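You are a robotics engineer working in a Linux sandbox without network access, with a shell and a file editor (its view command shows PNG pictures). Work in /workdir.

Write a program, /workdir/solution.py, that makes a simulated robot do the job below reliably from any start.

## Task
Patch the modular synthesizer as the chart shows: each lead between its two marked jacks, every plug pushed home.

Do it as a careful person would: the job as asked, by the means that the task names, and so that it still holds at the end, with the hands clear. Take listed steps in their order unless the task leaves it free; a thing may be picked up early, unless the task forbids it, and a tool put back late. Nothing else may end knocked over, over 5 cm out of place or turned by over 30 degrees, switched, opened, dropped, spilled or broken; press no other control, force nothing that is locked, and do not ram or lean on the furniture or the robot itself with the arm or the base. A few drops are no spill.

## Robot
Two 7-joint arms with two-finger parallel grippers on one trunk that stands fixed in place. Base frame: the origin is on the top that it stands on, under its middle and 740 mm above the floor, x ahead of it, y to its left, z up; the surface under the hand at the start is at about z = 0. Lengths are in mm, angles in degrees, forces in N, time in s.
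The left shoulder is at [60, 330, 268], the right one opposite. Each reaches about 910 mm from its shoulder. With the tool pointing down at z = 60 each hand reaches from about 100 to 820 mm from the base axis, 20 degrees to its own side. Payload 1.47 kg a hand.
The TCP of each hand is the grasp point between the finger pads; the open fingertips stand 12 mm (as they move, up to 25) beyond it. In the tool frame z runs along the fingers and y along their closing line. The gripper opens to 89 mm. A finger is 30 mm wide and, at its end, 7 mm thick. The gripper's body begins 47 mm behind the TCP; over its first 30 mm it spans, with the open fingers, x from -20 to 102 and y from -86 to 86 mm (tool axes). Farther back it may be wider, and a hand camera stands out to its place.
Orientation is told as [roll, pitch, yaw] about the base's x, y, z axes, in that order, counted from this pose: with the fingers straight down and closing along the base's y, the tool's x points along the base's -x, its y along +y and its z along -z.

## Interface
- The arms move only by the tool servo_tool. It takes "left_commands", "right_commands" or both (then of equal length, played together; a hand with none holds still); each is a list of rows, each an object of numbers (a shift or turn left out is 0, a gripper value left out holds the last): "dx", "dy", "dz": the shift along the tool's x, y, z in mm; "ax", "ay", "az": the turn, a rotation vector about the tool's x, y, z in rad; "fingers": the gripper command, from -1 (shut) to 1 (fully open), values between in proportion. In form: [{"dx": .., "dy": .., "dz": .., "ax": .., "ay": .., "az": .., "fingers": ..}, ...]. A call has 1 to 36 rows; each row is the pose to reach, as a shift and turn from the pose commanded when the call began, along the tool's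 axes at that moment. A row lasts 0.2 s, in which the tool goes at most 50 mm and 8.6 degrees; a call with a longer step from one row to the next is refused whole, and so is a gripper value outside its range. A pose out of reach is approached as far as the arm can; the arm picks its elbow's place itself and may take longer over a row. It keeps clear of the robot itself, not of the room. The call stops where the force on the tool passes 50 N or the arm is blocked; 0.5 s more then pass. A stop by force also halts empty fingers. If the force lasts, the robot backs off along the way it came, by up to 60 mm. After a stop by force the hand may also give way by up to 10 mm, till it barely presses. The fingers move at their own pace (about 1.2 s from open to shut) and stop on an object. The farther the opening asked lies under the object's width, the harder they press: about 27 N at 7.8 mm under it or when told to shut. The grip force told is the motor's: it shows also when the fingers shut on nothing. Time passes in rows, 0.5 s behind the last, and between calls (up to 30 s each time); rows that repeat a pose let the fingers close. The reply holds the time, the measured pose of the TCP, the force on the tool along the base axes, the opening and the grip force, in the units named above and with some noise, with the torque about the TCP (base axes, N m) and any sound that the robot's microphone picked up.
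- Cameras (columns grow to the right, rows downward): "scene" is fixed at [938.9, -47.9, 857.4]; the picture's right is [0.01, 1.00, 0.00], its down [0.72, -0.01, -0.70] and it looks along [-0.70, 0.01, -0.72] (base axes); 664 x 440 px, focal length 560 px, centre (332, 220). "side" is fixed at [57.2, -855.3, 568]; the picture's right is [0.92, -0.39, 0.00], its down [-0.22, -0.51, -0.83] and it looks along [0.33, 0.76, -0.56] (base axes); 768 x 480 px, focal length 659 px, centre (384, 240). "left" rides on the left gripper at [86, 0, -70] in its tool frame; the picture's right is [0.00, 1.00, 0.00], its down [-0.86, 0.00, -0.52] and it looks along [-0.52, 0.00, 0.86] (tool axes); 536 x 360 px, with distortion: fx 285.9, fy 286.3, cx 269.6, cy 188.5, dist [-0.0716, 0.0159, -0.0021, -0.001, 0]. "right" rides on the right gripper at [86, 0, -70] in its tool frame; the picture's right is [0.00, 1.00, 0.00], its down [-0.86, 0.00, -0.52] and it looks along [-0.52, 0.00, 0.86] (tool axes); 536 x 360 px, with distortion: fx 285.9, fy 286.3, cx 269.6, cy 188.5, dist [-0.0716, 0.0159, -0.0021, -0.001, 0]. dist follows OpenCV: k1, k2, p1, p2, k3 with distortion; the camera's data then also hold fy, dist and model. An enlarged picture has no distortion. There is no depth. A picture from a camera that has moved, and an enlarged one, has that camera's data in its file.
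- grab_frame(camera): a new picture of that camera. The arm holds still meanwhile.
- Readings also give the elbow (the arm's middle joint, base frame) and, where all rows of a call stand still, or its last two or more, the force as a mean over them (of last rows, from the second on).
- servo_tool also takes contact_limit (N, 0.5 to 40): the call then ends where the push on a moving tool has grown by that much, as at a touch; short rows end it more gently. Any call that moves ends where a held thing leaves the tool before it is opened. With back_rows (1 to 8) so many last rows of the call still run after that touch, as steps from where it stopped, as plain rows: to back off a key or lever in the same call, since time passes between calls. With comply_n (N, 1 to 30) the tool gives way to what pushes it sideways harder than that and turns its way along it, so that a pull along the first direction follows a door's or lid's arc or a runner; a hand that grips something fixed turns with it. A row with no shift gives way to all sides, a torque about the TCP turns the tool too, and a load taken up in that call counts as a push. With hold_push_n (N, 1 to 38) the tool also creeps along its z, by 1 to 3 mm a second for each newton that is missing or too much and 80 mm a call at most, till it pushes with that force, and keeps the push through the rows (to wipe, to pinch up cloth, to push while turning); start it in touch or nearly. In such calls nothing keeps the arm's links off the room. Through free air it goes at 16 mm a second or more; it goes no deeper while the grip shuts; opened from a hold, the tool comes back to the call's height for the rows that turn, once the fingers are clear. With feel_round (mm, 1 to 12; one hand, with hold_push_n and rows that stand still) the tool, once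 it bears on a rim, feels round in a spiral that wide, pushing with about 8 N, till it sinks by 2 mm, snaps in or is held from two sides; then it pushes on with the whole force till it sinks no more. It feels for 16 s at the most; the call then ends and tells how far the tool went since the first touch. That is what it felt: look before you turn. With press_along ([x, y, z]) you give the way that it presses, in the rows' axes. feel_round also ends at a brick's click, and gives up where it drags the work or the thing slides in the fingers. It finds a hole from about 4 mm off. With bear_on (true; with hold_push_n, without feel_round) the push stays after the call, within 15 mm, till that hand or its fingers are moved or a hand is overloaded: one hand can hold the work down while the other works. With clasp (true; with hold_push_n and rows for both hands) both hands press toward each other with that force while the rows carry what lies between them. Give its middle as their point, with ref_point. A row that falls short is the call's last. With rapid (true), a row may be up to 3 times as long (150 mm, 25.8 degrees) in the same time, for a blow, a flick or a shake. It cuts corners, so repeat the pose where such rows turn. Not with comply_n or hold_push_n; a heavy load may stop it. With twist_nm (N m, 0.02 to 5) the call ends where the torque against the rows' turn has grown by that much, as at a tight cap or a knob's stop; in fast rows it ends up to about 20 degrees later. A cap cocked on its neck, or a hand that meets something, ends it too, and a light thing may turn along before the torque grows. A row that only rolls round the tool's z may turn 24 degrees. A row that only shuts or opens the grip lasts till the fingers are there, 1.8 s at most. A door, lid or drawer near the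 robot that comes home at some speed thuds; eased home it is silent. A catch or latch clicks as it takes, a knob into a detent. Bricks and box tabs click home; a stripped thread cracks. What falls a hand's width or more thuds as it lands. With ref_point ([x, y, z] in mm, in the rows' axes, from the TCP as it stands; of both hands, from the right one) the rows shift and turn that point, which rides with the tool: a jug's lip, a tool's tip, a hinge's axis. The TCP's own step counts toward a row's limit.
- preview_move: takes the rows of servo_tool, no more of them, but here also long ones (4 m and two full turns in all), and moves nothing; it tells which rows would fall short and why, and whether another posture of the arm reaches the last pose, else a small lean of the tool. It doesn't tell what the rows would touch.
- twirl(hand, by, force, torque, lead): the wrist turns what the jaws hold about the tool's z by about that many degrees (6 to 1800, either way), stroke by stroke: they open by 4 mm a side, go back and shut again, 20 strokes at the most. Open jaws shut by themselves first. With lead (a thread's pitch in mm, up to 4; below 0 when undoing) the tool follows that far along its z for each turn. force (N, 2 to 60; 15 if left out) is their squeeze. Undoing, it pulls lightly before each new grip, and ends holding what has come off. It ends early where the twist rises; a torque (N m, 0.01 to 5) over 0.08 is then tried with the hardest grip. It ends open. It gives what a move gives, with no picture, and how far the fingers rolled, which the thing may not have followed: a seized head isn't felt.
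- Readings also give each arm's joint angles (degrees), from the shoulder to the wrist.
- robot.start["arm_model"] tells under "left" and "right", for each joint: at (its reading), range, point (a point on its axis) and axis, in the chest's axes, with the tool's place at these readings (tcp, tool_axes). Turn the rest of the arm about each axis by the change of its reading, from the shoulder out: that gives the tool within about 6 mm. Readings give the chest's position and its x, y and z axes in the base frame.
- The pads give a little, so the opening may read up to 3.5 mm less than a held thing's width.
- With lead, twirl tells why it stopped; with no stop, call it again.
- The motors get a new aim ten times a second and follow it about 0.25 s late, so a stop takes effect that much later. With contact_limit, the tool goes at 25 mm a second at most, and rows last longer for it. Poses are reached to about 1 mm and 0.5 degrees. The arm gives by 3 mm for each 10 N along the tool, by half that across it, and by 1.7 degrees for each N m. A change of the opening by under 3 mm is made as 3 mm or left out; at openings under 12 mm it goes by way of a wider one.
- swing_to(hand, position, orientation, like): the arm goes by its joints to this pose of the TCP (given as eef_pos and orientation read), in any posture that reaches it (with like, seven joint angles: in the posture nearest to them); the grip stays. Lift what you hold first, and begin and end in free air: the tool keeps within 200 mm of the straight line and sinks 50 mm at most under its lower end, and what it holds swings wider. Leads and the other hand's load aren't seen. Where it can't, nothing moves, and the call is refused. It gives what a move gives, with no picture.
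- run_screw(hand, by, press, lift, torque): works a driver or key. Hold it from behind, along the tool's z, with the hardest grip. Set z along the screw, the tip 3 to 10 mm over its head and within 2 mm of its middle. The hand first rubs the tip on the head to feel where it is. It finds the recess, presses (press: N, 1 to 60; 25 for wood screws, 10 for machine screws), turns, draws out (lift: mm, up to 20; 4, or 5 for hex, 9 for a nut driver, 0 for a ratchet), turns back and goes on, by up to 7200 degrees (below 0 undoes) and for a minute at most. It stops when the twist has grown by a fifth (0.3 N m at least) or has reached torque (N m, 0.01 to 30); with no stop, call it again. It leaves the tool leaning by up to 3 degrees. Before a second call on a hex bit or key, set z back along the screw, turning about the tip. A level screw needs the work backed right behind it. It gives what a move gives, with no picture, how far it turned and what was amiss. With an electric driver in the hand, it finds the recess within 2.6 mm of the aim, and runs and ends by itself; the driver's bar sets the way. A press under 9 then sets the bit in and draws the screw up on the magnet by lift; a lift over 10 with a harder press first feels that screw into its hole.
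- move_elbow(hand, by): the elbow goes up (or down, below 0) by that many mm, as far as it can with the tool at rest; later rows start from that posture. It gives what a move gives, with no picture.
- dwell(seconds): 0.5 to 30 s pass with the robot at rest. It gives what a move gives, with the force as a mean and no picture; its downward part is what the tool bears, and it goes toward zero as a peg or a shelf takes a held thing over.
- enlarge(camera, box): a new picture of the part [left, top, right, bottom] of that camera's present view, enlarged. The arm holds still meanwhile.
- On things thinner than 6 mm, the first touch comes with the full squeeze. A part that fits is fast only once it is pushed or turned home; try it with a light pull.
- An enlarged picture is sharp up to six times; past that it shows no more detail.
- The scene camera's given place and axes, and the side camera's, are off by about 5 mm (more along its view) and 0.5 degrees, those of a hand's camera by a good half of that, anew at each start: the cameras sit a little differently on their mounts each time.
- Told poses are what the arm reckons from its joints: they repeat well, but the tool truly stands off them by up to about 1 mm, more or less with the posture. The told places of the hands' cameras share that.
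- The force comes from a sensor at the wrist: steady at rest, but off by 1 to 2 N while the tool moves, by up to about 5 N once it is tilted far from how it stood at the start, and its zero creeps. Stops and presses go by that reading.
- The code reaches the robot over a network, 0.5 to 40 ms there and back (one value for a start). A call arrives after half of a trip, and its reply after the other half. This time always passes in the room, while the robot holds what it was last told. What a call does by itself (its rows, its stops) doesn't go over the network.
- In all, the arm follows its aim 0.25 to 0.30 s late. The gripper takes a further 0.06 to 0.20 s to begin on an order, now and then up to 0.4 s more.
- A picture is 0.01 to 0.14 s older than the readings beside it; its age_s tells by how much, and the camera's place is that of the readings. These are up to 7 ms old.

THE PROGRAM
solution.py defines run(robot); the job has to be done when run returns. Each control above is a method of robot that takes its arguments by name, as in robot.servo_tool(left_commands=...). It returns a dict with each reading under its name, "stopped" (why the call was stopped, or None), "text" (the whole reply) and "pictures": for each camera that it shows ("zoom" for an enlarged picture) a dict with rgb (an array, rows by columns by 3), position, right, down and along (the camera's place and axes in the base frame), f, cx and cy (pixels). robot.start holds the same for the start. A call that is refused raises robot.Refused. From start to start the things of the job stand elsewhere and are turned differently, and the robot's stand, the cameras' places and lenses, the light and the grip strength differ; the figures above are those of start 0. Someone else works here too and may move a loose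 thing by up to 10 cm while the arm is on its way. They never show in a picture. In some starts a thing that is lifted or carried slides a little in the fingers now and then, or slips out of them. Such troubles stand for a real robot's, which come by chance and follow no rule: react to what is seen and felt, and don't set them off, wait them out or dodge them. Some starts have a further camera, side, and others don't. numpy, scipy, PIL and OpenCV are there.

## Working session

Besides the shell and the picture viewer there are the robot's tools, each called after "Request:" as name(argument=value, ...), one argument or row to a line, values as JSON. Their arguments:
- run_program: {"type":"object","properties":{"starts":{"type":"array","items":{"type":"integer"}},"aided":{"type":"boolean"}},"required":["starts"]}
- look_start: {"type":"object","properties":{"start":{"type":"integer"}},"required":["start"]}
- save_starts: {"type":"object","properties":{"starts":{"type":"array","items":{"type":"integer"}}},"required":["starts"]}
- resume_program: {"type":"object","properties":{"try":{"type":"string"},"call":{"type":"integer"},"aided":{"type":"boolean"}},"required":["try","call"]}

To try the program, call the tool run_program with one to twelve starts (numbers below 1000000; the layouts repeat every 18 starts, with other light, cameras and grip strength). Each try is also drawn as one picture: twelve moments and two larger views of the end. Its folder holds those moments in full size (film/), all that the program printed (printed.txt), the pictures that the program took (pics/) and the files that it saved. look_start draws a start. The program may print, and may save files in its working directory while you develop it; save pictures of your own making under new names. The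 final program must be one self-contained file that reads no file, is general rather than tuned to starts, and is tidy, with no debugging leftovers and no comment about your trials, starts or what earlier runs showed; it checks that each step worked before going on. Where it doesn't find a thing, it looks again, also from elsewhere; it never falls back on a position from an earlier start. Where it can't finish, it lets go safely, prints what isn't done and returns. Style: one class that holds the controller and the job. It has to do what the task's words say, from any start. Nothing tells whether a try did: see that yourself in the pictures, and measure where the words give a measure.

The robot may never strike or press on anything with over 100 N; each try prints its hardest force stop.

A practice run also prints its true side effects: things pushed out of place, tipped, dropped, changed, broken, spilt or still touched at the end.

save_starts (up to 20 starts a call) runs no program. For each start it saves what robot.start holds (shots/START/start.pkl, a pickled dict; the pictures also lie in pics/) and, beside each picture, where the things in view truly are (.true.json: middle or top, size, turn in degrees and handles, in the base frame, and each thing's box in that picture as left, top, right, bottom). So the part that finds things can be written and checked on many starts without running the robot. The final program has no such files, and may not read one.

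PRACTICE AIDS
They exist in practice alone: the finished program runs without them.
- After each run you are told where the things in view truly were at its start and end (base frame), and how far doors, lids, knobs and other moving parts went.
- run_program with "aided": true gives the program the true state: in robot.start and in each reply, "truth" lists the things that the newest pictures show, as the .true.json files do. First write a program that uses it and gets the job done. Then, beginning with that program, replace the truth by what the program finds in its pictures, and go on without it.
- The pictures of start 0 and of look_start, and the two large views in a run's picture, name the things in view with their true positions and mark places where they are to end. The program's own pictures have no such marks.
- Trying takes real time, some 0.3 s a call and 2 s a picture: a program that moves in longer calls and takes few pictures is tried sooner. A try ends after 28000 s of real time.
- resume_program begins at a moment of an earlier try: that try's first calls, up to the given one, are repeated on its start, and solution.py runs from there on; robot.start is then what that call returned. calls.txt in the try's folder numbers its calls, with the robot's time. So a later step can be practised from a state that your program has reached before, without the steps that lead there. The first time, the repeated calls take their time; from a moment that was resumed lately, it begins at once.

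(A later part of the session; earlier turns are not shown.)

```bash
cd /workdir; cat src/40_plug.py
```

```text
    # ---------------------------------------------------------------- cords and plugs

    def sight(self, view, name, points):
        """Like sample, with nan also where the synthesizer's case is in the way."""
        local, lens = self.to_panel(points), self.to_panel(self.camera(view)[0])
        below = np.minimum(local[..., 2:], 0)
        top = local + (lens - local) * below / (below - max(lens[2], 1))
        hidden = (local[..., 2] < -3) & (np.abs(top[..., :2]) < CASE).all(-1)
        return np.where(hidden, np.nan, self.sample(view, name, points))

    def trace(self, views, colour):
        """Points of a lead, and how thick it is there.

        Each pixel of its colour is followed to the height at which the other views show that colour too.
        """
        heights = np.arange(3.0, 310, 3.5)
        points, thickness = [], []
        shapes = [self.lead_shape(view, colour) for view in views]
        for view, (depth, ridge) in zip(views, shapes):
            view.maps["lead"] = cv2.GaussianBlur(1.0 * (depth > 0), (0, 0), 1.0) + 0 * self.layer(view, colour)
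            view.maps["ridge"] = ridge
        for view, (depth, ridge) in zip(views, shapes):
            rows, columns = np.nonzero((depth > 0) & (ridge > 0.8 * maximum_filter(ridge, 3)))
            if not len(rows):
                continue
            chosen = self.random.permutation(len(rows))[:800]
            rows, columns = rows[chosen], columns[chosen]
            lens, rays = self.camera(view)[0], self.rays(view, np.c_[columns, rows])
            ranges = (heights - lens[2]) / np.minimum(rays[:, 2:], -0.1)
            line = lens + rays[:, None] * ranges[..., None]
            seen = np.array([self.sight(other, "lead", line) for other in views])
            votes = np.nansum(np.minimum(seen * 6, 1.7) - 0.7, 0) + 0.4 * (heights < 12)
            ray, height = np.nonzero(votes > np.maximum(2.35, votes.max(1, keepdims=True) - 0.3))
            centred = np.zeros(votes.shape)
            centred[ray, height] = np.nansum([self.sample(other, "ridge", line[ray, height]) for other in views], 0)
            best, sure = (np.arange(len(rows)), centred.argmax(1)), centred.max(1) > 0
            points += list(line[best][sure])
            thickness += list((depth[rows, columns] * ranges[best] / view.focus[0])[sure])
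        points, thickness = np.reshape(points, (-1, 3)), np.array(thickness)
        on_chart = (points - self.on_chart(self.chart, [0, 0])) @ self.chart_frame(self.chart).T
        keep = (np.abs(on_chart[:, 0]) > CHART_SIZE[0] / 2) | (on_chart[:, 2] < -30)
        keep &= cKDTree(points).query_ball_point(points, 9, return_length=True) > 4
        return points[keep], thickness[keep]

    def lead_shape(self, view, colour):
        """How deep each pixel lies within a slim patch of a colour, and a map that peaks along its middle."""
        tint = np.nan_to_num(self.layer(view, colour))
        ground = cv2.medianBlur((255 * tint).astype(np.uint8), 31) / 255
        tint = cv2.GaussianBlur(tint, (0, 0), 0.7) - 3 * maximum_filter(ground, 9)
        patches, count = label(tint > 0.27, np.ones((3, 3)))
        real = np.bincount(patches.ravel(), np.maximum(tint - 0.3, 0).ravel(), count + 1) > 4
        solid = cv2.morphologyEx((real[patches] & (patches > 0)).astype(np.uint8), cv2.MORPH_CLOSE, np.ones((3, 3)))
        depth = distance_transform_edt(solid)
        return depth, cv2.GaussianBlur(depth + solid * tint, (0, 0), 1.0)

    def plug_score(self, views, colour, middles, axes):
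        """From 0 to 1, how well the views show plugs with these barrel middles and axes."""
        s, radius, across = np.array(PLUG_INSIDE + PLUG_OUTSIDE, float).T[..., None]
        values = []
        for view in views:
            side = self.unit(np.cross(axes, self.camera(view)[0] - middles))[:, None]
            points = (middles[:, None] + (MIDDLE - s) * axes[:, None] + across * side
                      + np.sqrt(np.maximum(radius ** 2 - across ** 2, 0)) * np.cross(side, axes[:, None]))
            values.append(self.sight(view, colour, points))
        count = np.isfinite(values).sum(0)
        mean = np.nansum(values, 0) / np.maximum(count, min(2, len(views)))
        mean[:, len(PLUG_INSIDE):] += 0.2 * (count[:, len(PLUG_INSIDE):] == 0)
        return mean[:, :len(PLUG_INSIDE)].mean(1) - mean[:, len(PLUG_INSIDE):].mean(1)

    def match_plug(self, views, colour, middle, axis, spread, swing, normal=None):
        """The plug that the views show best near a guess, kept in the plane of a normal if one is given."""
        plane = np.eye(3) - (0 if normal is None else np.outer(normal, normal))
        middles, axes = middle[None], axis[None]
        for scale, count in ((1, 2500), (0.4, 600), (0.2, 300), (0.1, 300), (0.05, 300)):
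            parents = self.random.integers(len(middles), size=count)
            noise = scale * self.random.normal(size=(2, count, 3)) @ plane
            middles = np.r_[middles, middles[parents] + spread * noise[0]]
            axes = np.r_[axes, self.unit(axes[parents] + swing * noise[1])]
            score = self.plug_score(views, colour, middles, axes)
            stray = 0.01 * (np.linalg.norm(middles - middle, axis=1) / spread + np.linalg.norm(axes - axis, axis=1) / swing)
            best = np.argsort(stray - score)[:10]
            middles, axes, score = middles[best], axes[best], score[best]
        middle, axis = middles[:5].mean(0), self.unit(axes[:5].mean(0))
        return Record(colour=colour, tip=middle + MIDDLE * axis, axis=axis, score=score[0])

    def find_plugs(self, views, colour, points, thickness):
        """The plugs at the thick places of a traced lead, the clearest first."""
        plugs = []
        points = points[np.argsort(-thickness)[:np.sum(thickness > 5.5)]]
        for _ in range(6):
            if not len(points):
                break
            near = np.linalg.norm((points - points[0]) * [1, 1, 0.4], axis=1) < 18
            middle = np.median(points[near], 0)
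            plug = self.match_plug(views, colour, middle, UP, 4, 50)
            if middle[2] < 25:
                level = np.r_[middle[:2], self.floor(views[0].hand) + RADIUS]
                lying = self.match_plug(views, colour, level, self.heading(180), 5, 50, UP)
                plug = lying if lying.score > plug.score - 0.05 else plug
            if plug.score > 0.6:
                plugs.append(plug)
                near |= self.beside(points, plug) < 14
            points = points[~near]
        plugs.sort(key=lambda plug: -plug.score)
        return [plug for i, plug in enumerate(plugs)
                if all(self.beside(np.array([plug.tip - MIDDLE * plug.axis]), other)[0] > 12 for other in plugs[:i])]

    def beside(self, points, plug):
        """How far points lie from a plug's body, seen from above."""
        ends = (plug.tip - np.array([[COLLAR], [TAIL]]) * plug.axis) * [1, 1, 0]
        return self.rod_distance(points * [1, 1, 0], ends[:1], ends[1:])[:, 0]

    def plug_edges(self, lens, tip, axis):
        """Points on the edges that a plug shows to a lens, and the ways across those edges."""
        s, radius, slope, side, angle = PLUG_EDGES[:, :5].T[..., None]
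        ahead = (lens - tip) @ axis
        offset = lens - tip - ahead * axis
        angle = angle + side * np.arccos(np.clip((radius - slope * (ahead + s)) / np.linalg.norm(offset), -1, 1))
        outward = np.cos(angle) * self.unit(offset) + np.sin(angle) * np.cross(axis, self.unit(offset))
        points = tip - s * axis + radius * outward
        across = self.unit(np.cross(np.where(side, slope * outward - axis, np.cross(axis, outward)), points - lens))
        return points, across * np.sign(np.sum(across * np.where(side, outward, axis), 1, keepdims=True))

    def edge_strength(self, view, colour, points, across, steps):
        """From 0 to 1, how clearly a view shows each of a plug's edges at steps across it."""
        lines, half = points[:, None] + steps[:, None] * across[:, None], 0.5 * across[:, None]
        pixels = np.linalg.norm(self.project(view, points + across) - self.project(view, points), axis=1)
        rise = np.gradient([self.sample(view, name, lines) for name in "RGB"], steps, axis=2) / (pixels[:, None] + 0.1)
        sign = PLUG_EDGES[:, 5:]
        strength = np.where(sign, np.maximum(sign * rise.sum(0) / 3 ** 0.5, 0), np.linalg.norm(rise, axis=0))
        fading = np.clip(2 * (self.sample(view, colour, lines - half) - self.sample(view, colour, lines + half)), 0, 1)
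        strength = np.nan_to_num(strength * np.where(PLUG_EDGES[:, :1] == BARREL, fading, 1))
        return strength / (strength + 0.5)

    def fit_plug(self, view, guess, trust=1.0):
        """A plug fitted from coarse to fine to its edges in an enlarged view; trust keeps it near the guess."""
        lens, steps = self.camera(view)[0], np.arange(-4, 4.01, 0.05)
        pivots = np.linalg.svd(guess.axis[None])[2][1:]
        prior = (trust * np.array([0.1, 0.1, 0.1, 3, 3])) ** 2

        def moved(values):
            axis = self.unit(guess.axis + values[3:] @ pivots)
            return guess.tip + values[:3] + BARREL * (axis - guess.axis), axis

        values = np.zeros(5)
        for blur in (1.0, 0.5, 0.25, 0.12, 0.06):
            points, across = self.plug_edges(lens, *moved(values))
            effect = np.array([np.sum((self.plug_edges(lens, *moved(values + nudge))[0] - points) * across, 1)
                               for nudge in np.eye(5) / 1000]) * 1000
            table = gaussian_filter1d(self.edge_strength(view, guess.colour, points, across, steps), blur / 0.05)
            table /= (table.max(1, keepdims=True) + table.max()) / 2 + 0.02
            spread = np.linalg.cholesky(np.linalg.inv(effect @ effect.T / len(points) / blur ** 2 + np.diag(prior)))
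            changes = np.zeros((1, 5))
            for scale in (1.5, 0.7, 0.3):
                noise = scale * self.random.normal(size=(400, 5)) @ spread.T
                changes = np.r_[changes, self.random.choice(changes, len(noise)) + noise]
                spots = np.broadcast_arrays(np.arange(len(points)), (changes @ effect - steps[0]) / 0.05)
                score = map_coordinates(table, spots, order=1).mean(1)
                best = np.argsort(0.003 * (values + changes) ** 2 @ prior - score)[:12]
                changes, score = changes[best], score[best]
            values = values + changes[:5].mean(0)
        tip, axis = moved(values)
        return Record(colour=guess.colour, tip=tip, axis=axis, score=score[0])

    def recognise(self, view, plug, spread):
        """The plug as an enlarged view shows it, sought from where it is expected and from other leans."""
        middle = plug.tip - MIDDLE * plug.axis
        ray = self.unit(middle - self.camera(view)[0])
        lean = self.unit(ray - (ray @ plug.axis) * plug.axis)
        steady = self.fit_plug(view, plug, 12)
        if steady.score > 0.78:
            return steady
        starts = [self.match_plug([view], plug.colour, middle, self.unit(plug.axis + tilt * lean), spread, 0.2, ray)
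                  for tilt in (0, -0.4, 0.4)]
        free = self.fit_plug(view, max((self.fit_plug(view, start) for start in [plug, *starts]),
                                       key=lambda fit: fit.score))
        return free if free.score > steady.score + (0.08 if free.score < 0.75 else 0.02) else steady

    def survey(self, hand, stations):
        """Look over the hand's side of the table from some stations."""
        views = [self.look(hand) for station in stations if self.visit(hand, station)]
        if len(views) >= 3:
            self.study(views)
        return len(views) >= 3

    def study(self, views):
        """Map the cords and find the plugs that are not home."""
        self.loose = []
        stubs = np.reshape([self.mouth(jack) for jack in [*self.seated, *self.proud]], (-1, 3))
        for colour in COLOURS:
            points, thickness = self.trace(views, colour)
            self.cords[colour] = points[np.unique(points // 3, axis=0, return_index=True)[1]]
            free = self.rod_distance(points, stubs, stubs + 80 * UP).min(1, initial=99) > 16
            plugs = [Record(colour=colour, tip=self.mouth(jack) + (self.proud[jack] - COLLAR) * UP, axis=-UP, score=1.0)
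                     for jack in self.patch[colour] if jack in self.proud]
            if len(plugs) < len(self.open_jacks(colour)):
                plugs += self.find_plugs(views, colour, points[free], thickness[free])
            self.loose += plugs[:len(self.open_jacks(colour))]

    def open_jacks(self, colour):
        return [jack for jack in self.patch[colour] if jack not in self.seated]

    def inspect(self, hand, plug, spread):
        """Look closely at a plug near where it is expected.  Gives it as it is seen, or None."""
        corners = np.r_[np.eye(3), -np.eye(3)] * (5 + spread)
        view = self.look(hand, np.concatenate([plug.tip - s * plug.axis + corners for s in (0, TAIL)]))
        seen = self.recognise(view, plug, spread)
        return seen if seen.score > 0.58 else None

    def rise(self, hand, jack):
        """How far the plug in a jack stands above home, seen from aslant; inf if there is none, nan if unclear.

        The lower edge of its barrel is measured against the front edge of the jack's washer.
        """
        centre, heights = self.on_panel([*JACKS[jack], 0], hand), np.arange(-4, 42, 0.2)
        view = self.look(hand, centre + 20 * UP + 28 * np.r_[np.eye(3), -np.eye(3)])
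        front = self.unit((self.camera(view)[0] - centre) * [1, 1, 0])
        spokes = np.array([front @ self.turn("z", angle) for angle in np.linspace(-30, 30, 7)])
        lifted = centre + heights[:, None, None] * UP
        tint = self.sample(view, self.seated[jack], lifted + RADIUS * spokes)
        light = self.sample(view, "light", lifted[heights < 4] + WASHER * spokes)
        if np.isnan(tint).any() or np.isnan(light).any():
            return np.nan
        if tint.mean() < 0.05:
            return np.inf
        barrel, washer = heights[[np.cumsum(0.5 * tint.max() - tint, 0).argmax(0), np.diff(light, axis=0).argmin(0)]]
        rises = barrel - washer - (NUT + BARREL - COLLAR)
        rise = np.median(rises)
        return rise if np.sum(np.abs(rises - rise) < 0.7) >= 5 and rise > -2 else np.nan

    def reopen(self, jack, rise):
        """Note that the plug in a jack is not home."""
        del self.seated[jack]
        if rise < COLLAR:
            self.proud[jack] = rise

    def check(self, hand):
        """Look from the side at the plugs on the hand's half of the panel, and note those that are not home."""
        rises = {jack: [] for jack in self.seated if SIDE[hand] * JACKS[jack][1] > 0}
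        for station in CHECK_STATIONS:
            if rises and self.visit(hand, station):
                rises = {jack: [*seen, self.rise(hand, jack)] for jack, seen in rises.items()}
                rises = {jack: seen for jack, seen in rises.items() if not seen[-1] < PROUD}
        for jack, seen in rises.items():
            if not np.isnan(seen).all():
                self.reopen(jack, np.nanmin(seen))
```

```bash
cd /workdir; cat src/50_plan.py
```

```text
    # ---------------------------------------------------------------- planning

    def hold(self, plug, slant, behind=0.0):
        """A plug in the tool frame when the fingers' corners take its barrel, or its cord that far behind it.

        Its cord leads to an anchor, to which it is tied if the lead's other plug is in a jack.
        """
        flip, way = np.sign(slant), 1 if abs(slant) <= 90 else -1
        sin, cos = np.sin(np.radians(abs(slant))), np.cos(np.radians(slant))
        axis, normal = np.array([flip * sin, 0, cos]), np.array([flip * cos, 0, -sin])
        reach = MIDDLE + behind + way * (0.18 * min(abs(slant), 180 - abs(slant)) - 1)
        tied = [self.mouth(jack) + 90 * UP for jack in self.patch[plug.colour] if jack in self.seated]
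        free = [other.tip - 130 * other.axis for other in self.loose if other.colour == plug.colour and other is not plug]
        return Record(colour=plug.colour, tip=np.array([-12.5 * flip * way, 0, 22]) + 3 * normal + reach * axis,
                      axis=axis, behind=behind, anchor=(tied + free + [plug.tip - 200 * plug.axis])[0], tied=bool(tied))

    def tool_pose(self, held, tip, axis, side):
        """The tool pose that brings a held plug to a tip and axis, with the hand toward a side of it."""
        side = self.unit(side - (side @ axis) * axis)
        normal = self.unit(held.axis[2] * held.axis - UP)
        axes = np.c_[axis, side, np.cross(axis, side)] @ np.array([held.axis, normal, np.cross(held.axis, normal)])
        return tip - axes @ held.tip, axes

    def rate(self, hand, poses, balls, world, ways):
        """Postures for tool poses that are come to along ways, as (index of the pose, joints, cost)."""
        place, axes = (np.array(part) for part in zip(*poses))
        parts = np.linspace(0, 1, 4)[:, None, None, None]
        centres = place[:, None] + balls[:, :3] @ axes.transpose(0, 2, 1) + parts * ways[:, None]
        gaps = (self.room(centres, world) - balls[:, 3]).min(0)
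        press = self.cord_press(centres, balls[:, 3], world).max(0)
        tips = balls[:, 3] < 10
        cost = (0.3 * np.maximum(4 - gaps[:, ~tips].min(1), 0) + 0.6 * press[:, tips].max(1)
                + 0.06 * press[:, ~tips].max(1))
        clear = np.flatnonzero((gaps[:, tips].min(1) > -0.5) & (gaps[:, ~tips].min(1) > -1))
        owner, joints = self.postures(hand, [poses[i] for i in clear])
        if not len(owner):
            return []
        owner = clear[owner]
        raised, exact = self.solve(hand, place[owner] + ways[owner], axes[owner], joints, False, 8)
        gaps = self.gaps(hand, joints, balls, world)[0]
        clear = exact & (gaps[:, len(balls):].min(1) > 0) & (gaps.min(1) > -2)
        cost = cost[owner] + np.maximum(self.strain(hand, joints), self.strain(hand, raised))
        return list(zip(owner[clear], raised[clear], cost[clear]))

    def sides(self, axis):
        """The sides from which the hand may come to a plug or cord with this axis."""
        if abs(axis[2]) > 0.7:
            sides = self.heading(np.arange(0, 360, 30.0))
        else:
            across = self.unit(np.cross(axis, UP))
            sides = np.array([np.cross(across, axis) + roll * across for roll in (0, -0.12, 0.12, -0.5, 0.5)])
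        return self.unit(sides - np.outer(sides @ axis, axis))

    def grasps(self, hand, plug, options):
        """The possible ones of some options (slant, behind, tip, axis, side) to take a plug or its cord."""
        if not options:
            return []
        holds = [self.hold(plug, slant, behind) for slant, behind, *_ in options]
        poses = [self.tool_pose(held, *option[2:]) for held, option in zip(holds, options)]
        ways = 1.5 * HOVER * np.array([option[-1] for option in options])
        world = self.obstacles(hand, None if holds[0].behind else plug)
        if holds[0].behind:
            world.cords = self.cloud(self.cords[other] for other in COLOURS if other != plug.colour)
        return [Record(plug=plug, slant=options[i][0], held=holds[i], side=options[i][-1], joints=joints, jack=None,
                       goal=poses[i], pose=(poses[i][0] + ways[i], poses[i][1]), cost=cost + 3 * abs(poses[i][1][2, 1]))
                for i, joints, cost in self.rate(hand, poses, self.hand_balls(OPENING), world, ways)]

    def plug_grasps(self, hand, plug):
        slants = SLANTS if self.standing(plug) else SLANTS + STEEP_SLANTS
        return self.grasps(hand, plug, [(slant, 0, plug.tip, plug.axis, side)
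                                        for slant in slants for side in self.sides(plug.axis)])

    def cord_grasps(self, hand, plug):
        """The ways to take a plug by its cord, which is followed from the plug's end."""
        points, way = self.cords[plug.colour], -plug.axis
        spots, seen = [plug.tip - TAIL * plug.axis], [False]
        while len(spots) < 14 and (len(spots) < 4 or any(seen[-3:])):
            near = points[np.linalg.norm(points - spots[-1] - 16 * way, axis=1) < 11]
            seen.append(len(near) > 1)
            way = self.unit(near.mean(0) - spots[-1]) if seen[-1] else way
            spots.append(spots[-1] + 16 * way)
        options = []
        for i in np.flatnonzero(seen[:-1]):
            axis, behind = self.unit(spots[i - 1] - spots[i + 1]), TAIL - MIDDLE + 16 * i
            lying = spots[i][2] < self.floor(hand) + 12
            axis = self.unit(axis * [1, 1, 0]) if lying else axis
            for side in self.sides(axis)[:1 if lying else None]:
                spot = spots[i] - 6 * side
                spot[2] = max(spot[2], self.floor(hand) + 6.2)
                options += [(slant, behind, spot + (MIDDLE + behind) * axis, axis, side) for slant in CORD_SLANTS]
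        return self.grasps(hand, plug, options)

    def entry(self, held, jack, mouth, side, world):
        """The best path for a plug's tip from beside a jack to past it, and the risk of catching a cord on it."""
        length, bearing, beyond = ENTRIES.T[..., None]
        ways = np.cos(np.radians(bearing)) * side + np.sin(np.radians(bearing)) * np.cross(UP, side)
        starts, ends = length * ways, -beyond * ways
        cords = world.cords.data - mouth
        over, low = (cords[(cords[:, 2] > -5) & (cords[:, 2] < top)] * [1, 1, 0] for top in (np.inf, 40))
        shadow = self.rod_distance(over, starts, starts + 35 * side).min(0, initial=99)
        crossed = self.rod_distance(low, starts, 0 * ends).min(0, initial=99)
        risk = (np.maximum(28 - shadow, 0) / 5 + np.maximum(18 - crossed, 0) / (3 + beyond[:, 0] / 15)
                + (length + beyond)[:, 0] / 80)
        for earlier in self.entered[jack]:
            risk += (4 * np.exp(-np.sum((starts - earlier.path[0]) ** 2, 1) / 50 ** 2) - beyond[:, 0] / 40
                     + 2 * max(side @ earlier.side, 0) ** 4)
        place, axes = self.tool_pose(held, mouth + SKIM * UP, -UP, side)
        balls = self.tool_balls(2 * RADIUS, held)
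        for i in np.argsort(risk):
            centres = place + balls[:, :3] @ axes.T + np.linspace(starts[i], ends[i], 12)[:, None]
            if not length[i] or (self.room(centres, world) - balls[:, 3]).min() > 0:
                return np.array([starts[i], ends[i]]), risk[i]

    def insertions(self, hand, held, jack, world):
        """The ways to put a held plug into a jack, each with the posture that hovers over its entry."""
        mouth, sides = self.mouth(jack, hand), self.heading(np.arange(0, 360, 12.0))
        poses = [self.tool_pose(held, mouth - COLLAR * UP, -UP, side) for side in sides]
        paths, risks = zip(*(self.entry(held, jack, mouth, side, world) for side in sides))
        ways = np.array(paths)[:, 0] + (COLLAR + HOVER) * UP
        costs = risks + np.maximum(sides @ (self.on_panel([1, 0, 0]) - self.on_panel([0, 0, 0])), 0)
        return [Record(side=sides[i], path=paths[i], joints=joints, goal=poses[i],
                       pose=(poses[i][0] + ways[i], poses[i][1]), cost=cost + costs[i])
                for i, joints, cost in self.rate(hand, poses, self.hand_balls(OPENING - 4), world, ways)]

    def layings(self, hand, held):
        """The ways to lay a held plug down beside the case, where it is easily taken again."""
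        world, poses, costs = self.obstacles(hand), [], []
        for x, y, azimuth in itertools.product((-80, -30, 20, 70), (250, 290, 330, 370), (75, 105, 135, 165)):
            tail = self.on_panel([x, SIDE[hand] * y, RADIUS + 5 - PANEL_HEIGHT], hand)
            axis = self.heading(SIDE[hand] * azimuth)
            body = tail + np.array([[0], [MIDDLE - 25], [TAIL]]) * axis
            crowd = np.maximum(50 - world.cords.query(body)[0], 0).max()
            slack = abs(np.linalg.norm(held.anchor - tail) - 210)
            if abs(body[2, 1]) < TABLE_REACH and self.room(body + 20 * UP, world).min() > 25:
                poses.append(self.tool_pose(held, body[2], axis, UP))
                costs.append(crowd / 8 + slack / 50 + 2 * axis @ self.unit(held.anchor - tail)
                             + 3 * (y < 280 and azimuth > 120))
        ways = np.tile(HOVER * UP, (len(poses), 1))
        rated = self.rate(hand, poses, self.hand_balls(OPENING), world, ways) if poses else []
        return [Record(joints=joints, goal=poses[i], pose=(poses[i][0] + ways[i], poses[i][1]), cost=cost + costs[i])
                for i, joints, cost in rated]

    def rank(self, hand, start, held, ways):
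        """Ways to bring a held plug somewhere from a posture, as (cost, way), the best first."""
        if not ways:
            return []
        change = np.array([way.joints for way in ways]) - start
        path = start + np.linspace(0.2, 1, 9)[:, None, None] * change
        snag = self.snag(hand, path.reshape(-1, 7), held).reshape(len(path), -1)
        costs = [way.cost for way in ways] + 0.15 * np.sum(change ** 2, 1) + 0.06 * snag.max(0) + 0.08 * snag[-1]
        return [(costs[i], ways[i]) for i in np.argsort(costs) if snag[-1, i] < 70]

    def feasible(self, hand, ways):
        """Those of the ways whose goals the robot can take, found one by one."""
        verdicts = {}
        for way in ways:
            key = id(way.goal)
            if key not in verdicts and len(verdicts) < 80:
                verdicts[key] = self.possible(hand, way.goal)
            if verdicts.get(key):
                yield way

    def standing(self, plug):
        """The open jack of its lead in which a plug stands, or None."""
        for jack in self.open_jacks(plug.colour):
            offset = plug.tip - self.mouth(jack)
            if plug.axis[2] < -0.9 and np.linalg.norm(offset[:2]) < 8 and offset[2] < 0:
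                return jack
        return None

    def next_jack(self, plug):
        """A lead goes first into its nearer jack, so that its other plug stays beside the case."""
        taken = [self.standing(other) for other in self.loose if other is not plug]
        jacks = sorted(self.open_jacks(plug.colour),
                       key=lambda jack: (jack in taken, abs(self.to_panel(plug.tip)[1] - JACKS[jack][1])))
        return self.standing(plug) or jacks[0]

    def burden(self, colour):
        """How far another unfinished lead lies above this one where the two meet."""
        mine, rise = self.cords[colour], 0.0
        for other in COLOURS:
            theirs = self.cords[other]
            apart = np.linalg.norm(mine[:, None, :2] - theirs[:, :2], axis=2)
            if other != colour and self.open_jacks(other) and apart.min(initial=99) < 9:
                upper, lower = theirs[(apart < 14).any(0), 2], mine[(apart < 14).any(1), 2]
                rise = max(rise, upper.clip(0, 25).mean() - lower.clip(0, 25).mean())
        return rise

    def urgency(self, plug):
        """Lower for plugs that should go first: of a lead that is begun or lies on top, and for the back row."""
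        begun = len(self.open_jacks(plug.colour)) == 1
        front = min(JACKS[jack][0] for jack in self.patch[plug.colour]) < -30
        return (-20 * begun - 20 * bool(self.standing(plug)) + 3 * front + 4 * min(self.burden(plug.colour), 2)
                + 60 * max(0.85 - plug.score, 0))

    def choices(self, hand, plug):
        """The grasps of a plug with their costs; those without a jack only serve to lay it elsewhere."""
        jack, world = self.next_jack(plug), self.obstacles(hand, plug)
        if self.standing(plug):
            return [Record(**vars(grasp) | {"jack": jack}) for grasp in self.plug_grasps(hand, plug)]
        world.cords = self.cloud(self.cords[other] for other in COLOURS if other != plug.colour)
        ways = {slant: self.insertions(hand, self.hold(plug, slant), jack, world) for slant in SLANTS}
        if not any(ways.values()):
            return []
        detour = 12 + 3 * self.relaid.count(plug.colour)
        grasps = self.plug_grasps(hand, plug)
        for grasp in grasps:
            ranked = self.rank(hand, grasp.joints, grasp.held, ways.get(grasp.slant))
            direct = ranked[0][0] + ((grasp.slant - 48) / 14) ** 2 if ranked else np.inf
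            grasp.jack = jack if direct < detour else None
            grasp.cost += min(direct, detour) + (grasp.slant < 0)
        for grasp in self.cord_grasps(hand, plug):
            grasp.cost += detour + 2 + grasp.held.behind / (15 if grasp.held.tied else 40) + abs(abs(grasp.slant) - 90) / 30
            grasps.append(grasp)
        return grasps

    def plan(self, hand):
        """The best grasp of a loose plug for this hand, or None.  What was tried before counts against it."""
        grasps = []
        for plug in self.loose:
            if SIDE[hand] * self.to_panel(plug.tip)[1] < -120:
                continue
            tried = [place for tip, place in self.tried if np.linalg.norm(plug.tip - tip) < 20]
            urgency = self.urgency(plug) + 2 * len(tried)
            for grasp in self.choices(hand, plug):
                grasp.cost += urgency + sum(6 for place in tried if np.linalg.norm(grasp.pose[0] - place) < 25)
                grasps.append(grasp)
        return next(self.feasible(hand, sorted(grasps, key=lambda grasp: grasp.cost)), None)
```

```bash
cd /workdir; cat src/60_act.py; cat dev_tail.py exp.py ed.py b.sh off.py
```

```text
    # ---------------------------------------------------------------- taking and plugging

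    def blind(self, grasp):
        """A cord is taken where it was mapped, and a plug that stands in a jack where that jack is."""
        return bool(grasp.held.behind) or self.standing(grasp.plug) in self.proud

    def approach(self, hand, grasp):
        """Hover over a plug and look at it closely, planning anew if it lies otherwise.  Gives the grasp or None."""
        for _ in range(3):
            plug = grasp.plug
            if not self.travel(hand, grasp.joints, grasp.pose, plug):
                break
            if self.blind(grasp):
                return grasp
            seen = self.inspect(hand, plug, 8)
            if not seen:
                break
            agrees = np.linalg.norm(seen.tip - plug.tip) < 7 and self.angle(seen.axis, plug.axis) < 7
            plug.tip, plug.axis, plug.score = seen.tip, seen.axis, 1.0
            if agrees:
                return grasp
            grasp = self.plan(hand)
            if grasp is None:
                return None
        self.tried.append((grasp.plug.tip, grasp.pose[0]))
        return None

    def lower(self, hand, grasp):
        """Lower the fingers round a plug, by sight unless it is taken blind.  True if they got there."""
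        plug, blind = grasp.plug, self.blind(grasp)
        for height, step in ((20, 5), (0, 3), (0, 2)):
            place, axes = grasp.goal if blind else self.tool_pose(grasp.held, plug.tip, plug.axis, grasp.side)
            if np.linalg.norm(place - self.pose(hand)[0]) < 1.5:
                break
            if not self.follow(hand, [(place + height * grasp.side, axes)], limit=4, step=step):
                if np.linalg.norm(place - self.pose(hand)[0]) > (6 if blind else 4.5):
                    return False
                self.shift(hand, 0.5 * grasp.side)
                break
            plug = plug if blind else self.inspect(hand, plug, 4)
            if plug is None:
                return False
        return True

    def take(self, hand, grasp):
        """Take hold of a plug or its cord.  True if the fingers are shut on it."""
        self.tried.append((grasp.plug.tip, grasp.pose[0]))
        if self.lower(hand, grasp):
            self.grip(hand, 0)
            self.held[hand] = grasp.held
            if self.holding(hand) and self.width(hand) < 2 * RADIUS + 1.5:
                self.loose = [other for other in self.loose if other is not grasp.plug]
                self.cords[grasp.plug.colour] = np.zeros((0, 3))
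                return True
            self.release(hand)
        self.shift(hand, 60 * grasp.side, limit=8)
        return False

    def holding(self, hand):
        """Whether the opening shows that the plug or cord is still between the fingers."""
        return (1 if self.held[hand].behind else 2 * RADIUS - 2.5) < self.width(hand) < OPENING - 3

    def release(self, hand):
        self.grip(hand, OPENING)
        self.held[hand] = None

    def let_go(self, hand):
        """Lower what the hand holds until it touches, open the fingers and draw back."""
        if 1 < self.width(hand) < OPENING - 3:
            self.shift(hand, -min(self.pose(hand)[0][2], 150) * UP, limit=4, step=3)
            self.shift(hand, UP)
        self.release(hand)
        self.shift(hand, 60 * UP, limit=8)

    def measure(self, hand):
        """See how the plug sits in the fingers.  False if they have lost it."""
        held, (place, axes) = self.held[hand], self.pose(hand)
        guess = Record(colour=held.colour, tip=place + axes @ held.tip, axis=axes @ held.axis)
        if self.holding(hand) and not held.behind:
            if seen := self.inspect(hand, guess, 3) or self.inspect(hand, guess, 12):
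                held.tip, held.axis = (seen.tip - place) @ axes, seen.axis @ axes
        return self.holding(hand)

    def carry(self, hand, find_ways):
        """Carry the held plug by the best of the ways found for it, anew if it shifts.  Gives that way or None."""
        held, failed = self.held[hand], []
        for _ in range(4):
            tip, axis, start = held.tip, held.axis, self.joints(hand)
            ranked = [way for _, way in self.rank(hand, start, held, find_ways())
                      if all(np.abs(way.joints - joints).max() > 0.3 for joints in failed)]
            for way in itertools.islice(self.feasible(hand, ranked), 3):
                arrived = self.travel(hand, way.joints, way.pose)
                failed += [] if arrived else [way.joints]
                if arrived or np.abs(self.joints(hand) - start).max() > 0.02:
                    break
            else:
                return None
            if not self.measure(hand):
                return None
            if arrived and np.linalg.norm(held.tip - tip) < 5 and self.angle(held.axis, axis) < 4:
                return way
        return None

    def lay_down(self, hand):
        """Put the held plug down beside the case, or else where it is."""
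        held = self.held[hand]
        self.relaid.append(held.colour)
        if self.holding(hand):
            self.carry(hand, lambda: self.layings(hand, held))
        self.let_go(hand)

    def depth(self, hand, jack):
        """How deep the held plug's tip stands under the mouth of a jack."""
        place, axes = self.pose(hand)
        return self.mouth(jack, hand)[2] - (place + axes @ self.held[hand].tip)[2]

    def enter(self, hand, jack, way):
        """Skim to the jack and find its hole with the plug's tip.  True if the tip is well inside."""
        mouth, side = self.mouth(jack, hand), way.side
        self.entered[jack].append(way)
        path = [self.tool_pose(self.held[hand], mouth + spot + SKIM * UP, -UP, side) for spot in way.path]
        if way.path.any() and not (self.follow(hand, path, limit=6) and self.measure(hand)):
            return False
        for out, over in ((0, 0), (2, 0), (-2, 0), (0, 2), (0, -2), (3, 2), (-3, -2), (3, -2), (-3, 2)):
            spot = mouth + out * side + over * np.cross(UP, side) + SKIM * UP
            if not self.follow(hand, [self.tool_pose(self.held[hand], spot, -UP, side)], limit=6):
                return False
            self.shift(hand, -(SKIM + 9) * UP, limit=5, step=1.2)
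            if self.depth(hand, jack) > 4.5:
                return True
            self.shift(hand, 8 * UP)
            if not self.measure(hand):
                return False
        return False

    def slide(self, hand, jack, zero, goal, force):
        """Slide the plug in its jack toward a depth, in steps that give way sideways, up to a snap or a force.

        True if it is blocked: past the jack's spring the load has grown again, though it is not home.
        """
        self.snapped, least, way = False, np.inf, np.sign(goal - self.depth(hand, jack))
        for _ in range(24):
            load, depth, snapped = self.force(hand) - zero, self.depth(hand, jack), self.snapped
            least = min(least, load[2]) if depth > SPRING + 1.5 else least
            blocked = not snapped and depth > SPRING + 4.5 and load[2] > max(least + 5, 24)
            if blocked or way * load[2] > force or way * (goal - depth) < 0 or not self.holding(hand):
                break
            step = 1.5 if snapped else np.clip((force + 4 - way * load[2]) / 6, 1, 3.5)
            self.shift(hand, 0.12 * load * [1, 1, 0] - way * step * UP, step=4)
            if snapped or self.state["stopped"]:
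                break
        self.shift(hand, 0.3 * (self.force(hand) - zero))
        return blocked

    def regrip(self, hand, jack, depth, width):
        """Take a new grip on the plug, with the fingers where they would hold it at that depth."""
        self.grip(hand, 2 * RADIUS + 5)
        self.shift(hand, (self.depth(hand, jack) - depth) * UP, limit=8)
        self.grip(hand, width)

    def fouled(self, hand, jack, zero):
        self.slide(hand, jack, zero, SPRING - 6, 12)
        return False

    def press(self, hand, jack, zero):
        """Push the plug home, by its shoulder if the fingers slide on its barrel.  True if it snaps in."""
        held = self.held[hand]
        if not self.slide(hand, jack, zero, COLLAR + 3, 32) and not self.snapped:
            self.regrip(hand, jack, 8 - SHOULDER, 9.5)
            self.held[hand] = Record(**vars(held) | {"tip": held.tip + SHOULDER * held.axis, "behind": SHOULDER})
            self.slide(hand, jack, zero, COLLAR + 5, 35)
            self.held[hand] = held
        if not self.snapped:
            self.regrip(hand, jack, SPRING + 4, 0)
        return self.snapped

    def withdraw(self, hand, jack, zero):
        """Pull the plug out of its jack and lift it high, so that cords slip off.  False if it stays or is lost."""
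        if self.depth(hand, jack) > 0:
            self.slide(hand, jack, zero, 0, 40)
        if self.holding(hand):
            self.shift(hand, 130 * UP, limit=6)
        if self.depth(hand, jack) > -2:
            self.grip(hand, OPENING)
        return self.measure(hand)

    def leave(self, hand, jack, side):
        """Let go of a plug that has snapped in, draw back and look at it.  True unless it stands proud."""
        held = self.held[hand]
        self.release(hand)
        self.cords[held.colour] = self.arch(self.mouth(jack) + 30 * UP, held.anchor)
        self.seated[jack], rise = held.colour, np.nan
        for count, way in enumerate((25 * side + 22 * UP, 45 * side + 20 * UP, 10 * side + 20 * UP)):
            if not self.shift(hand, way, limit=5):
                self.shift(hand, -0.2 * way, limit=5)
            if count and not (rise := np.fmin(rise, self.rise(hand, jack))) >= PROUD:
                return True
        self.reopen(jack, rise)
        return False

    def insert(self, hand, jack):
        """Put the held plug into a jack, by other ways while a cord gets under it.  Gives the way or None."""
        held = self.held[hand]
        for _ in range(ATTEMPTS):
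            way = self.carry(hand, lambda: self.insertions(hand, held, jack, self.obstacles(hand)))
            if not way:
                break
            zero = self.force(hand)
            if self.enter(hand, jack, way) and not self.fouled(hand, jack, zero) and self.press(hand, jack, zero):
                return way
            if not self.withdraw(hand, jack, zero):
                break
        return None

    def handle(self, hand, grasp):
        """Take a plug and put it into its jack, or lay it where that can be done.  True if that worked."""
        standing, zero = self.standing(grasp.plug), self.force(hand)
        taken = self.take(hand, grasp)
        self.proud.pop(standing, None)
        if not taken:
            return False
        if not standing:
            self.shift(hand, 60 * UP, limit=10)
        elif self.press(hand, standing, zero):
            return self.leave(hand, standing, self.unit(grasp.side * [1, 1, 0]))
        holding = self.withdraw(hand, standing, zero) if standing else self.measure(hand)
        if way := holding and grasp.jack and self.insert(hand, grasp.jack):
            return self.leave(hand, grasp.jack, way.side)
        self.lay_down(hand)
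        return grasp.jack is None

    def work(self, hand, stations):
        """Let one hand plug in what it can."""
        failures = 0
        for _ in range(16):
            grasp = failures < 4 and self.missing() and self.survey(hand, stations) and self.plan(hand)
            if not grasp:
                break
            grasp = self.approach(hand, grasp)
            failures = 0 if grasp and self.handle(hand, grasp) else failures + 1

    def missing(self):
        return [jack for colour in self.patch for jack in self.open_jacks(colour)]

    def patch_all(self):
        """Let the hands take turns until all plugs are seen to be home.  One works while the other waits."""
        ready = set()
        for hand in HANDS:
            self.grip(hand, OPENING)
        self.park("left")
        for extra in range(ROUNDS):
            for hand in HANDS[::-1]:
                if hand not in ready:
                    ready |= {hand} if self.calibrate(hand) else set()
                    self.park(hand)
            hands = [hand for hand in HANDS if hand in ready]
            for hand in hands:
                self.work(hand, TABLE_STATIONS + OTHER_STATIONS[extra % 2::2] * (extra > 0))
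                self.park(hand)
            stops = self.stops
            for hand in hands:
                self.check(hand)
                self.park(hand)
            if self.patch and not self.missing() and self.stops == stops:
                return

    def job(self):
        """Do the job; whatever happens, end with empty hands and tell what is not done."""
        try:
            self.patch_all()
        except self.robot.Refused as refusal:
            print("Stopped by a refused call:", refusal)
            for hand in HANDS:
                if self.held[hand]:
                    self.let_go(hand)
                self.park(hand)
        if not self.patch:
            print("Not done: the synthesizer or its chart was not found.")
        elif self.missing():
            print("Not done: no plug is home in", ", ".join(self.missing()))


import pickle, time, copy
np.set_printoptions(precision=1, suppress=True, linewidth=250)
def I(v): return '('+' '.join('%.0f'%x for x in np.ravel(v))+')'
def AZ(v): return np.degrees(np.arctan2(v[1],v[0]))%360
def P(p): return None if p is None else '%s%s az%.0f el%.0f s%.2f'%(p.colour[0],I(p.tip),AZ(p.axis),np.degrees(np.arcsin(p.axis[2])),getattr(p,'score',0))
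class Dev(Patcher):
    def __init__(self, robot):
        self.n=0; self.nos=0; self.out=open('trace.txt','w'); self.verbose=None; self.events=[]
        super().__init__(robot); self.log=[]; self.t0=time.time(); self.tag='cal'; self.last=None; self.arg=None
    def say(self,*a): print('[c%d %.0fs p%d]'%(self.n,self.state['t'],len(self.log)),*a,flush=True,file=self.out)
    def note(self,*a): self.say('!!',*a); self.events.append(' '.join(map(str,a))+'@%d'%self.n)
    def call(self, control, **a):
        self.n+=1
        try: r=super().call(control, **a)
        except self.robot.Refused as e:
            self.say('  REFUSED',control,str(e)[:200]); raise
        if r.get('stopped'):
            h=a.get('hand') or ('left' if 'left_commands' in a else 'right')
            if 'as much as was asked' in r['stopped']: self.say('  touch',sys._getframe(2).f_code.co_name,sys._getframe(3).f_code.co_name,I(self.pose(h)[0]),I(self.force(h)))
            else: self.note('STOP',control,r['stopped'][:120])
        known=('t:','left','right','chest','head','stop')
        extra=[l for l in r['text'].split('\n') if l and not l.startswith(known) and control not in('grab_frame','enlarge','preview_move')]
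        if extra:
            if self.verbose is not None: self.verbose.append(str(extra))
            else: self.say('  text',extra)
        return r
    def look(self, hand, points=None):
        v=super().look(hand, points)
        d=dict(vars(v)); d['maps']={}; d['rgb']=cv2.imencode('.png',v.rgb)[1]
        self.log.append(dict(view=d,tag=self.tag,t=self.state['t'],pose=self.pose(hand),truth=self.state.get('truth'),held=copy.deepcopy(self.held[hand]),seated=dict(self.seated),n=self.n,arg=copy.deepcopy(self.arg),joints={h:self.joints(h) for h in HANDS}))
        return v
    def snap(self):
        cam='side' if 'side' in self.robot.start['pictures'] else 'scene'
        self.call('grab_frame',camera=cam)
    def calibrate(self,h):
        r=super().calibrate(h); self.say('cal',h,r,self.mount[h]*[1,1,1,57,57,57],self.panel.get(h),self.chart)
        if not r: self.note('calibration failed',h)
        return r
    def survey(self,hand,st):
        self.tag='survey'; r=super().survey(hand,st); self.say('SURVEY',hand,'; '.join(P(p) for p in self.loose)); self.dump(); return r
    def plan(self,hand):
        self.nos=0; t=time.time(); g=super().plan(hand)
        self.say('PLAN',g and '%s -> %s slant %d behind %d side %s J%s cost %.1f'%(P(g.plug),g.jack,g.slant,g.held.behind,g.side,I(np.degrees(g.joints)),g.cost),'nos',self.nos,'%.0fs'%(time.time()-t)); return g
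    def approach(self,hand,g):
        r=super().approach(hand,g)
        if not r: self.note('approach failed',P(g.plug))
        return r
    def inspect(self,hand,plug,*a):
        self.tag='inspect'; self.arg=(plug,a); r=super().inspect(hand,plug,*a); self.tag='zoom'; self.last=r
        if self.held[hand] is None or r is None: self.say(' inspect',P(r))
        return r
    def measure(self,hand):
        r=super().measure(hand); h=self.held[hand]; self.say(' measure',r,h.tip,'slant %.1f'%np.degrees(np.arctan2(h.axis[0],h.axis[2])),'s%.2f'%(self.last.score if self.last else 0),'w',self.width(hand),'F',I(self.force(hand)))
        if not r: self.note('lost w%.0f'%self.width(hand))
        elif not self.last and not h.behind: self.note('unseen')
        return r
    def take(self,hand,g):
        r=super().take(hand,g)
        if not r: self.note('take failed',P(g.plug))
        return r
    def carry(self,hand,f):
        r=super().carry(hand,f); self.say('CARRY',r and '%.0f'%AZ(getattr(r,'side',UP)),I(np.degrees(self.joints(hand))),'snag %.0f'%self.snag(hand,self.joints(hand)[None],self.held[hand])[0]); self.snap()
        if not r: self.note('carry failed')
        return r
    def lay_down(self,hand):
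        self.note('lay',self.held[hand].colour,self.held[hand].behind); super().lay_down(hand); self.snap()
    def enter(self,hand,jack,way):
        self.arg=jack
        n=self.n; r=super().enter(hand,jack,way); k=(self.n-n+2-2*way.path.any())//4; self.say('ENTER',jack,r,'tries',k,'side %.0f'%AZ(way.side),I(way.path[:,:2]),'cost %.1f'%way.cost)
        if not r: self.note('enter failed',jack)
        elif k>1: self.events.append('e%d'%k)
        return r
    def fouled(self,hand,jack,zero):
        r=super().fouled(hand,jack,zero); held=self.held[hand]; place,axes=self.pose(hand); self.tag='foul'; self.arg=jack
        self.look(hand,place+axes@(held.tip-26*held.axis)+22*np.r_[np.eye(3),-np.eye(3)]); return r
    def depth(self,hand,jack):
        r=super().depth(hand,jack)
        if self.verbose is not None: self.verbose.append('%.1f/%.0f'%(r,self.force(hand)[2]))
        return r
    def slide(self,hand,jack,zero,goal,force):
        self.verbose=[]; r=super().slide(hand,jack,zero,goal,force); v,self.verbose=self.verbose,None; self.say('SLIDE',goal,'blocked' if r else '','snap' if self.snapped else '',*v[1:])
        if goal>COLLAR and not self.snapped: self.note('blocked' if r else 'slip',jack,force)
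        return r
    def wriggle(self,hand):
        self.note('wriggle'); self.snap(); super().wriggle(hand)
    def possible(self,hand,pose):
        r=super().possible(hand,pose); self.nos+=not r; return r
    def rise(self,hand,jack):
        r=super().rise(hand,jack); self.rises.append('%s %.1f'%(jack,r)); return r
    def leave(self,hand,jack,*a):
        self.rises=[]; self.tag='seat'; self.arg=jack; r=super().leave(hand,jack,*a); self.say('SEAT',r,self.rises); self.snap()
        if not r: self.note('seat failed',self.rises)
        return r
    def check(self,hand):
        self.rises=[]; self.tag='check'; n=set(self.seated); super().check(hand); self.say('CHECK',hand,list(dict.fromkeys(self.rises)))
        if n-set(self.seated): self.note('unseated',n-set(self.seated))
    def travel(self,hand,goal,pose,*a,**k):
        n=self.n; r=super().travel(hand,goal,pose,*a,**k)
        if not r: self.say('  travel failed' if self.n>n else '  no route',I(pose[0]),I(np.degrees(goal)),'at',I(self.pose(hand)[0]),I(np.degrees(self.joints(hand))))
        return r
    def dump(self):
        pickle.dump(dict(log=self.log,mount=self.mount,panel=self.panel,chart=self.chart,patch=self.patch,seated=self.seated,grey=self.grey),open('log.pkl','wb'))
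import sys
def run(robot):
    d=Dev(robot)
    try: d.job()
    finally: d.dump(); print(len(d.seated),'; '.join(d.events))
import re
def sub(f,a,b,cnt=1):
    s=open(f).read(); assert s.count(a)>=1,(f,a); open(f,'w').write(s.replace(a,b,cnt))
def method(f,name,new):
    s=open(f).read()
    m=re.search(r'(    @staticmethod\n)?    def %s\(.*?(?=\n    def |\n    @static|\n    # ---|\Z)'%name,s,re.S); assert m,name
    open(f,'w').write(s[:m.start()]+(new.strip('\n')+'\n' if new else '')+s[m.end()+(0 if new else 1):])
H,K,M,S,G,P,A=['src/%s.py'%n for n in('00_head','10_kin','20_motion','30_see','40_plug','50_plan','60_act')]
cd /workdir; cat src/[0-8]*.py dev_tail.py exp.py > solution.py; python -c "import ast;ast.parse(open('solution.py').read())"
import glob,pickle,sys
exec(''.join(open(f).read() for f in sorted(glob.glob('/workdir/src/[0-8]*.py'))))
np.set_printoptions(precision=1, suppress=True, linewidth=200)
class Fake:
    class Refused(Exception): pass
    def __init__(s,n): s.start=pickle.load(open(f'/workdir/shots/{n%18}/start.pkl','rb'))
def load(run):
    D=pickle.load(open(glob.glob(f'/workdir/runs/{run}/log.pkl')[0],'rb')); n=int(glob.glob(f'/workdir/runs/{run}')[0].split('start')[1].split('_')[0])
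    d=Patcher(Fake(n))
    for k in('mount','panel','chart','patch','grey'): setattr(d,k,D.get(k,getattr(d,k)))
    for e in D['log']:
        e['view']['rgb']=cv2.imdecode(e['view']['rgb'],1); e['view']=Record(**e['view'])
    return d,D['log']
def mont(ims,cols,f='/workdir/v/a.png',w=None,h=None):
    w=w or ims[0].shape[1]; h=h or ims[0].shape[0]
    ims=[cv2.resize(i,(w,h),interpolation=cv2.INTER_AREA) for i in ims]
    while len(ims)%cols: ims.append(0*ims[0])
    cv2.imwrite(f,np.vstack([np.hstack(ims[i:i+cols]) for i in range(0,len(ims),cols)])[...,::-1])
RGB=dict(zip(COLOURS,([255,0,0],[60,120,255],[255,255,0],[0,255,0])))
def top(d,side=True):
    im=np.zeros((560,700,3),np.uint8)
    f=lambda p:np.stack([350-p[...,1]/2,330-p[...,0]/2],-1).astype(int)
    g=lambda p:np.stack([350-p[...,1]/2,540-p[...,2]/2],-1).astype(int)
    cv2.rectangle(im,tuple(f(d.on_panel([92,214,0])).tolist()),tuple(f(d.on_panel([-92,-214,0])).tolist()),(90,90,90))
    for c,P in d.cords.items():
        for q in (f(P),g(P)): im[q[:,1].clip(0,559),q[:,0].clip(0,699)]=RGB[c]
    for p in d.loose:
        for h in(f,g): cv2.line(im,tuple(h(p.tip).tolist()),tuple(h(p.tip-53*p.axis).tolist()),(255,255,255))
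    return im
def cmp(p,truth):
    T=[t for t in truth if t['name']==p.colour+' patch plug']; c=p.tip-36*p.axis
    if not T: return 'no truth'
    t=min(T,key=lambda t:np.linalg.norm(c-t['centre']))
    az=np.degrees(np.arctan2(p.axis[1],p.axis[0]))
    return '%s %.2f d%s az%.0f dyaw%.0f el%.0f(%s)'%(p.colour,p.score,c-t['centre'],az,(az+90-t['yaw']+90)%180-90,np.degrees(np.arcsin(p.axis[2])),t.get('tilt'))
```

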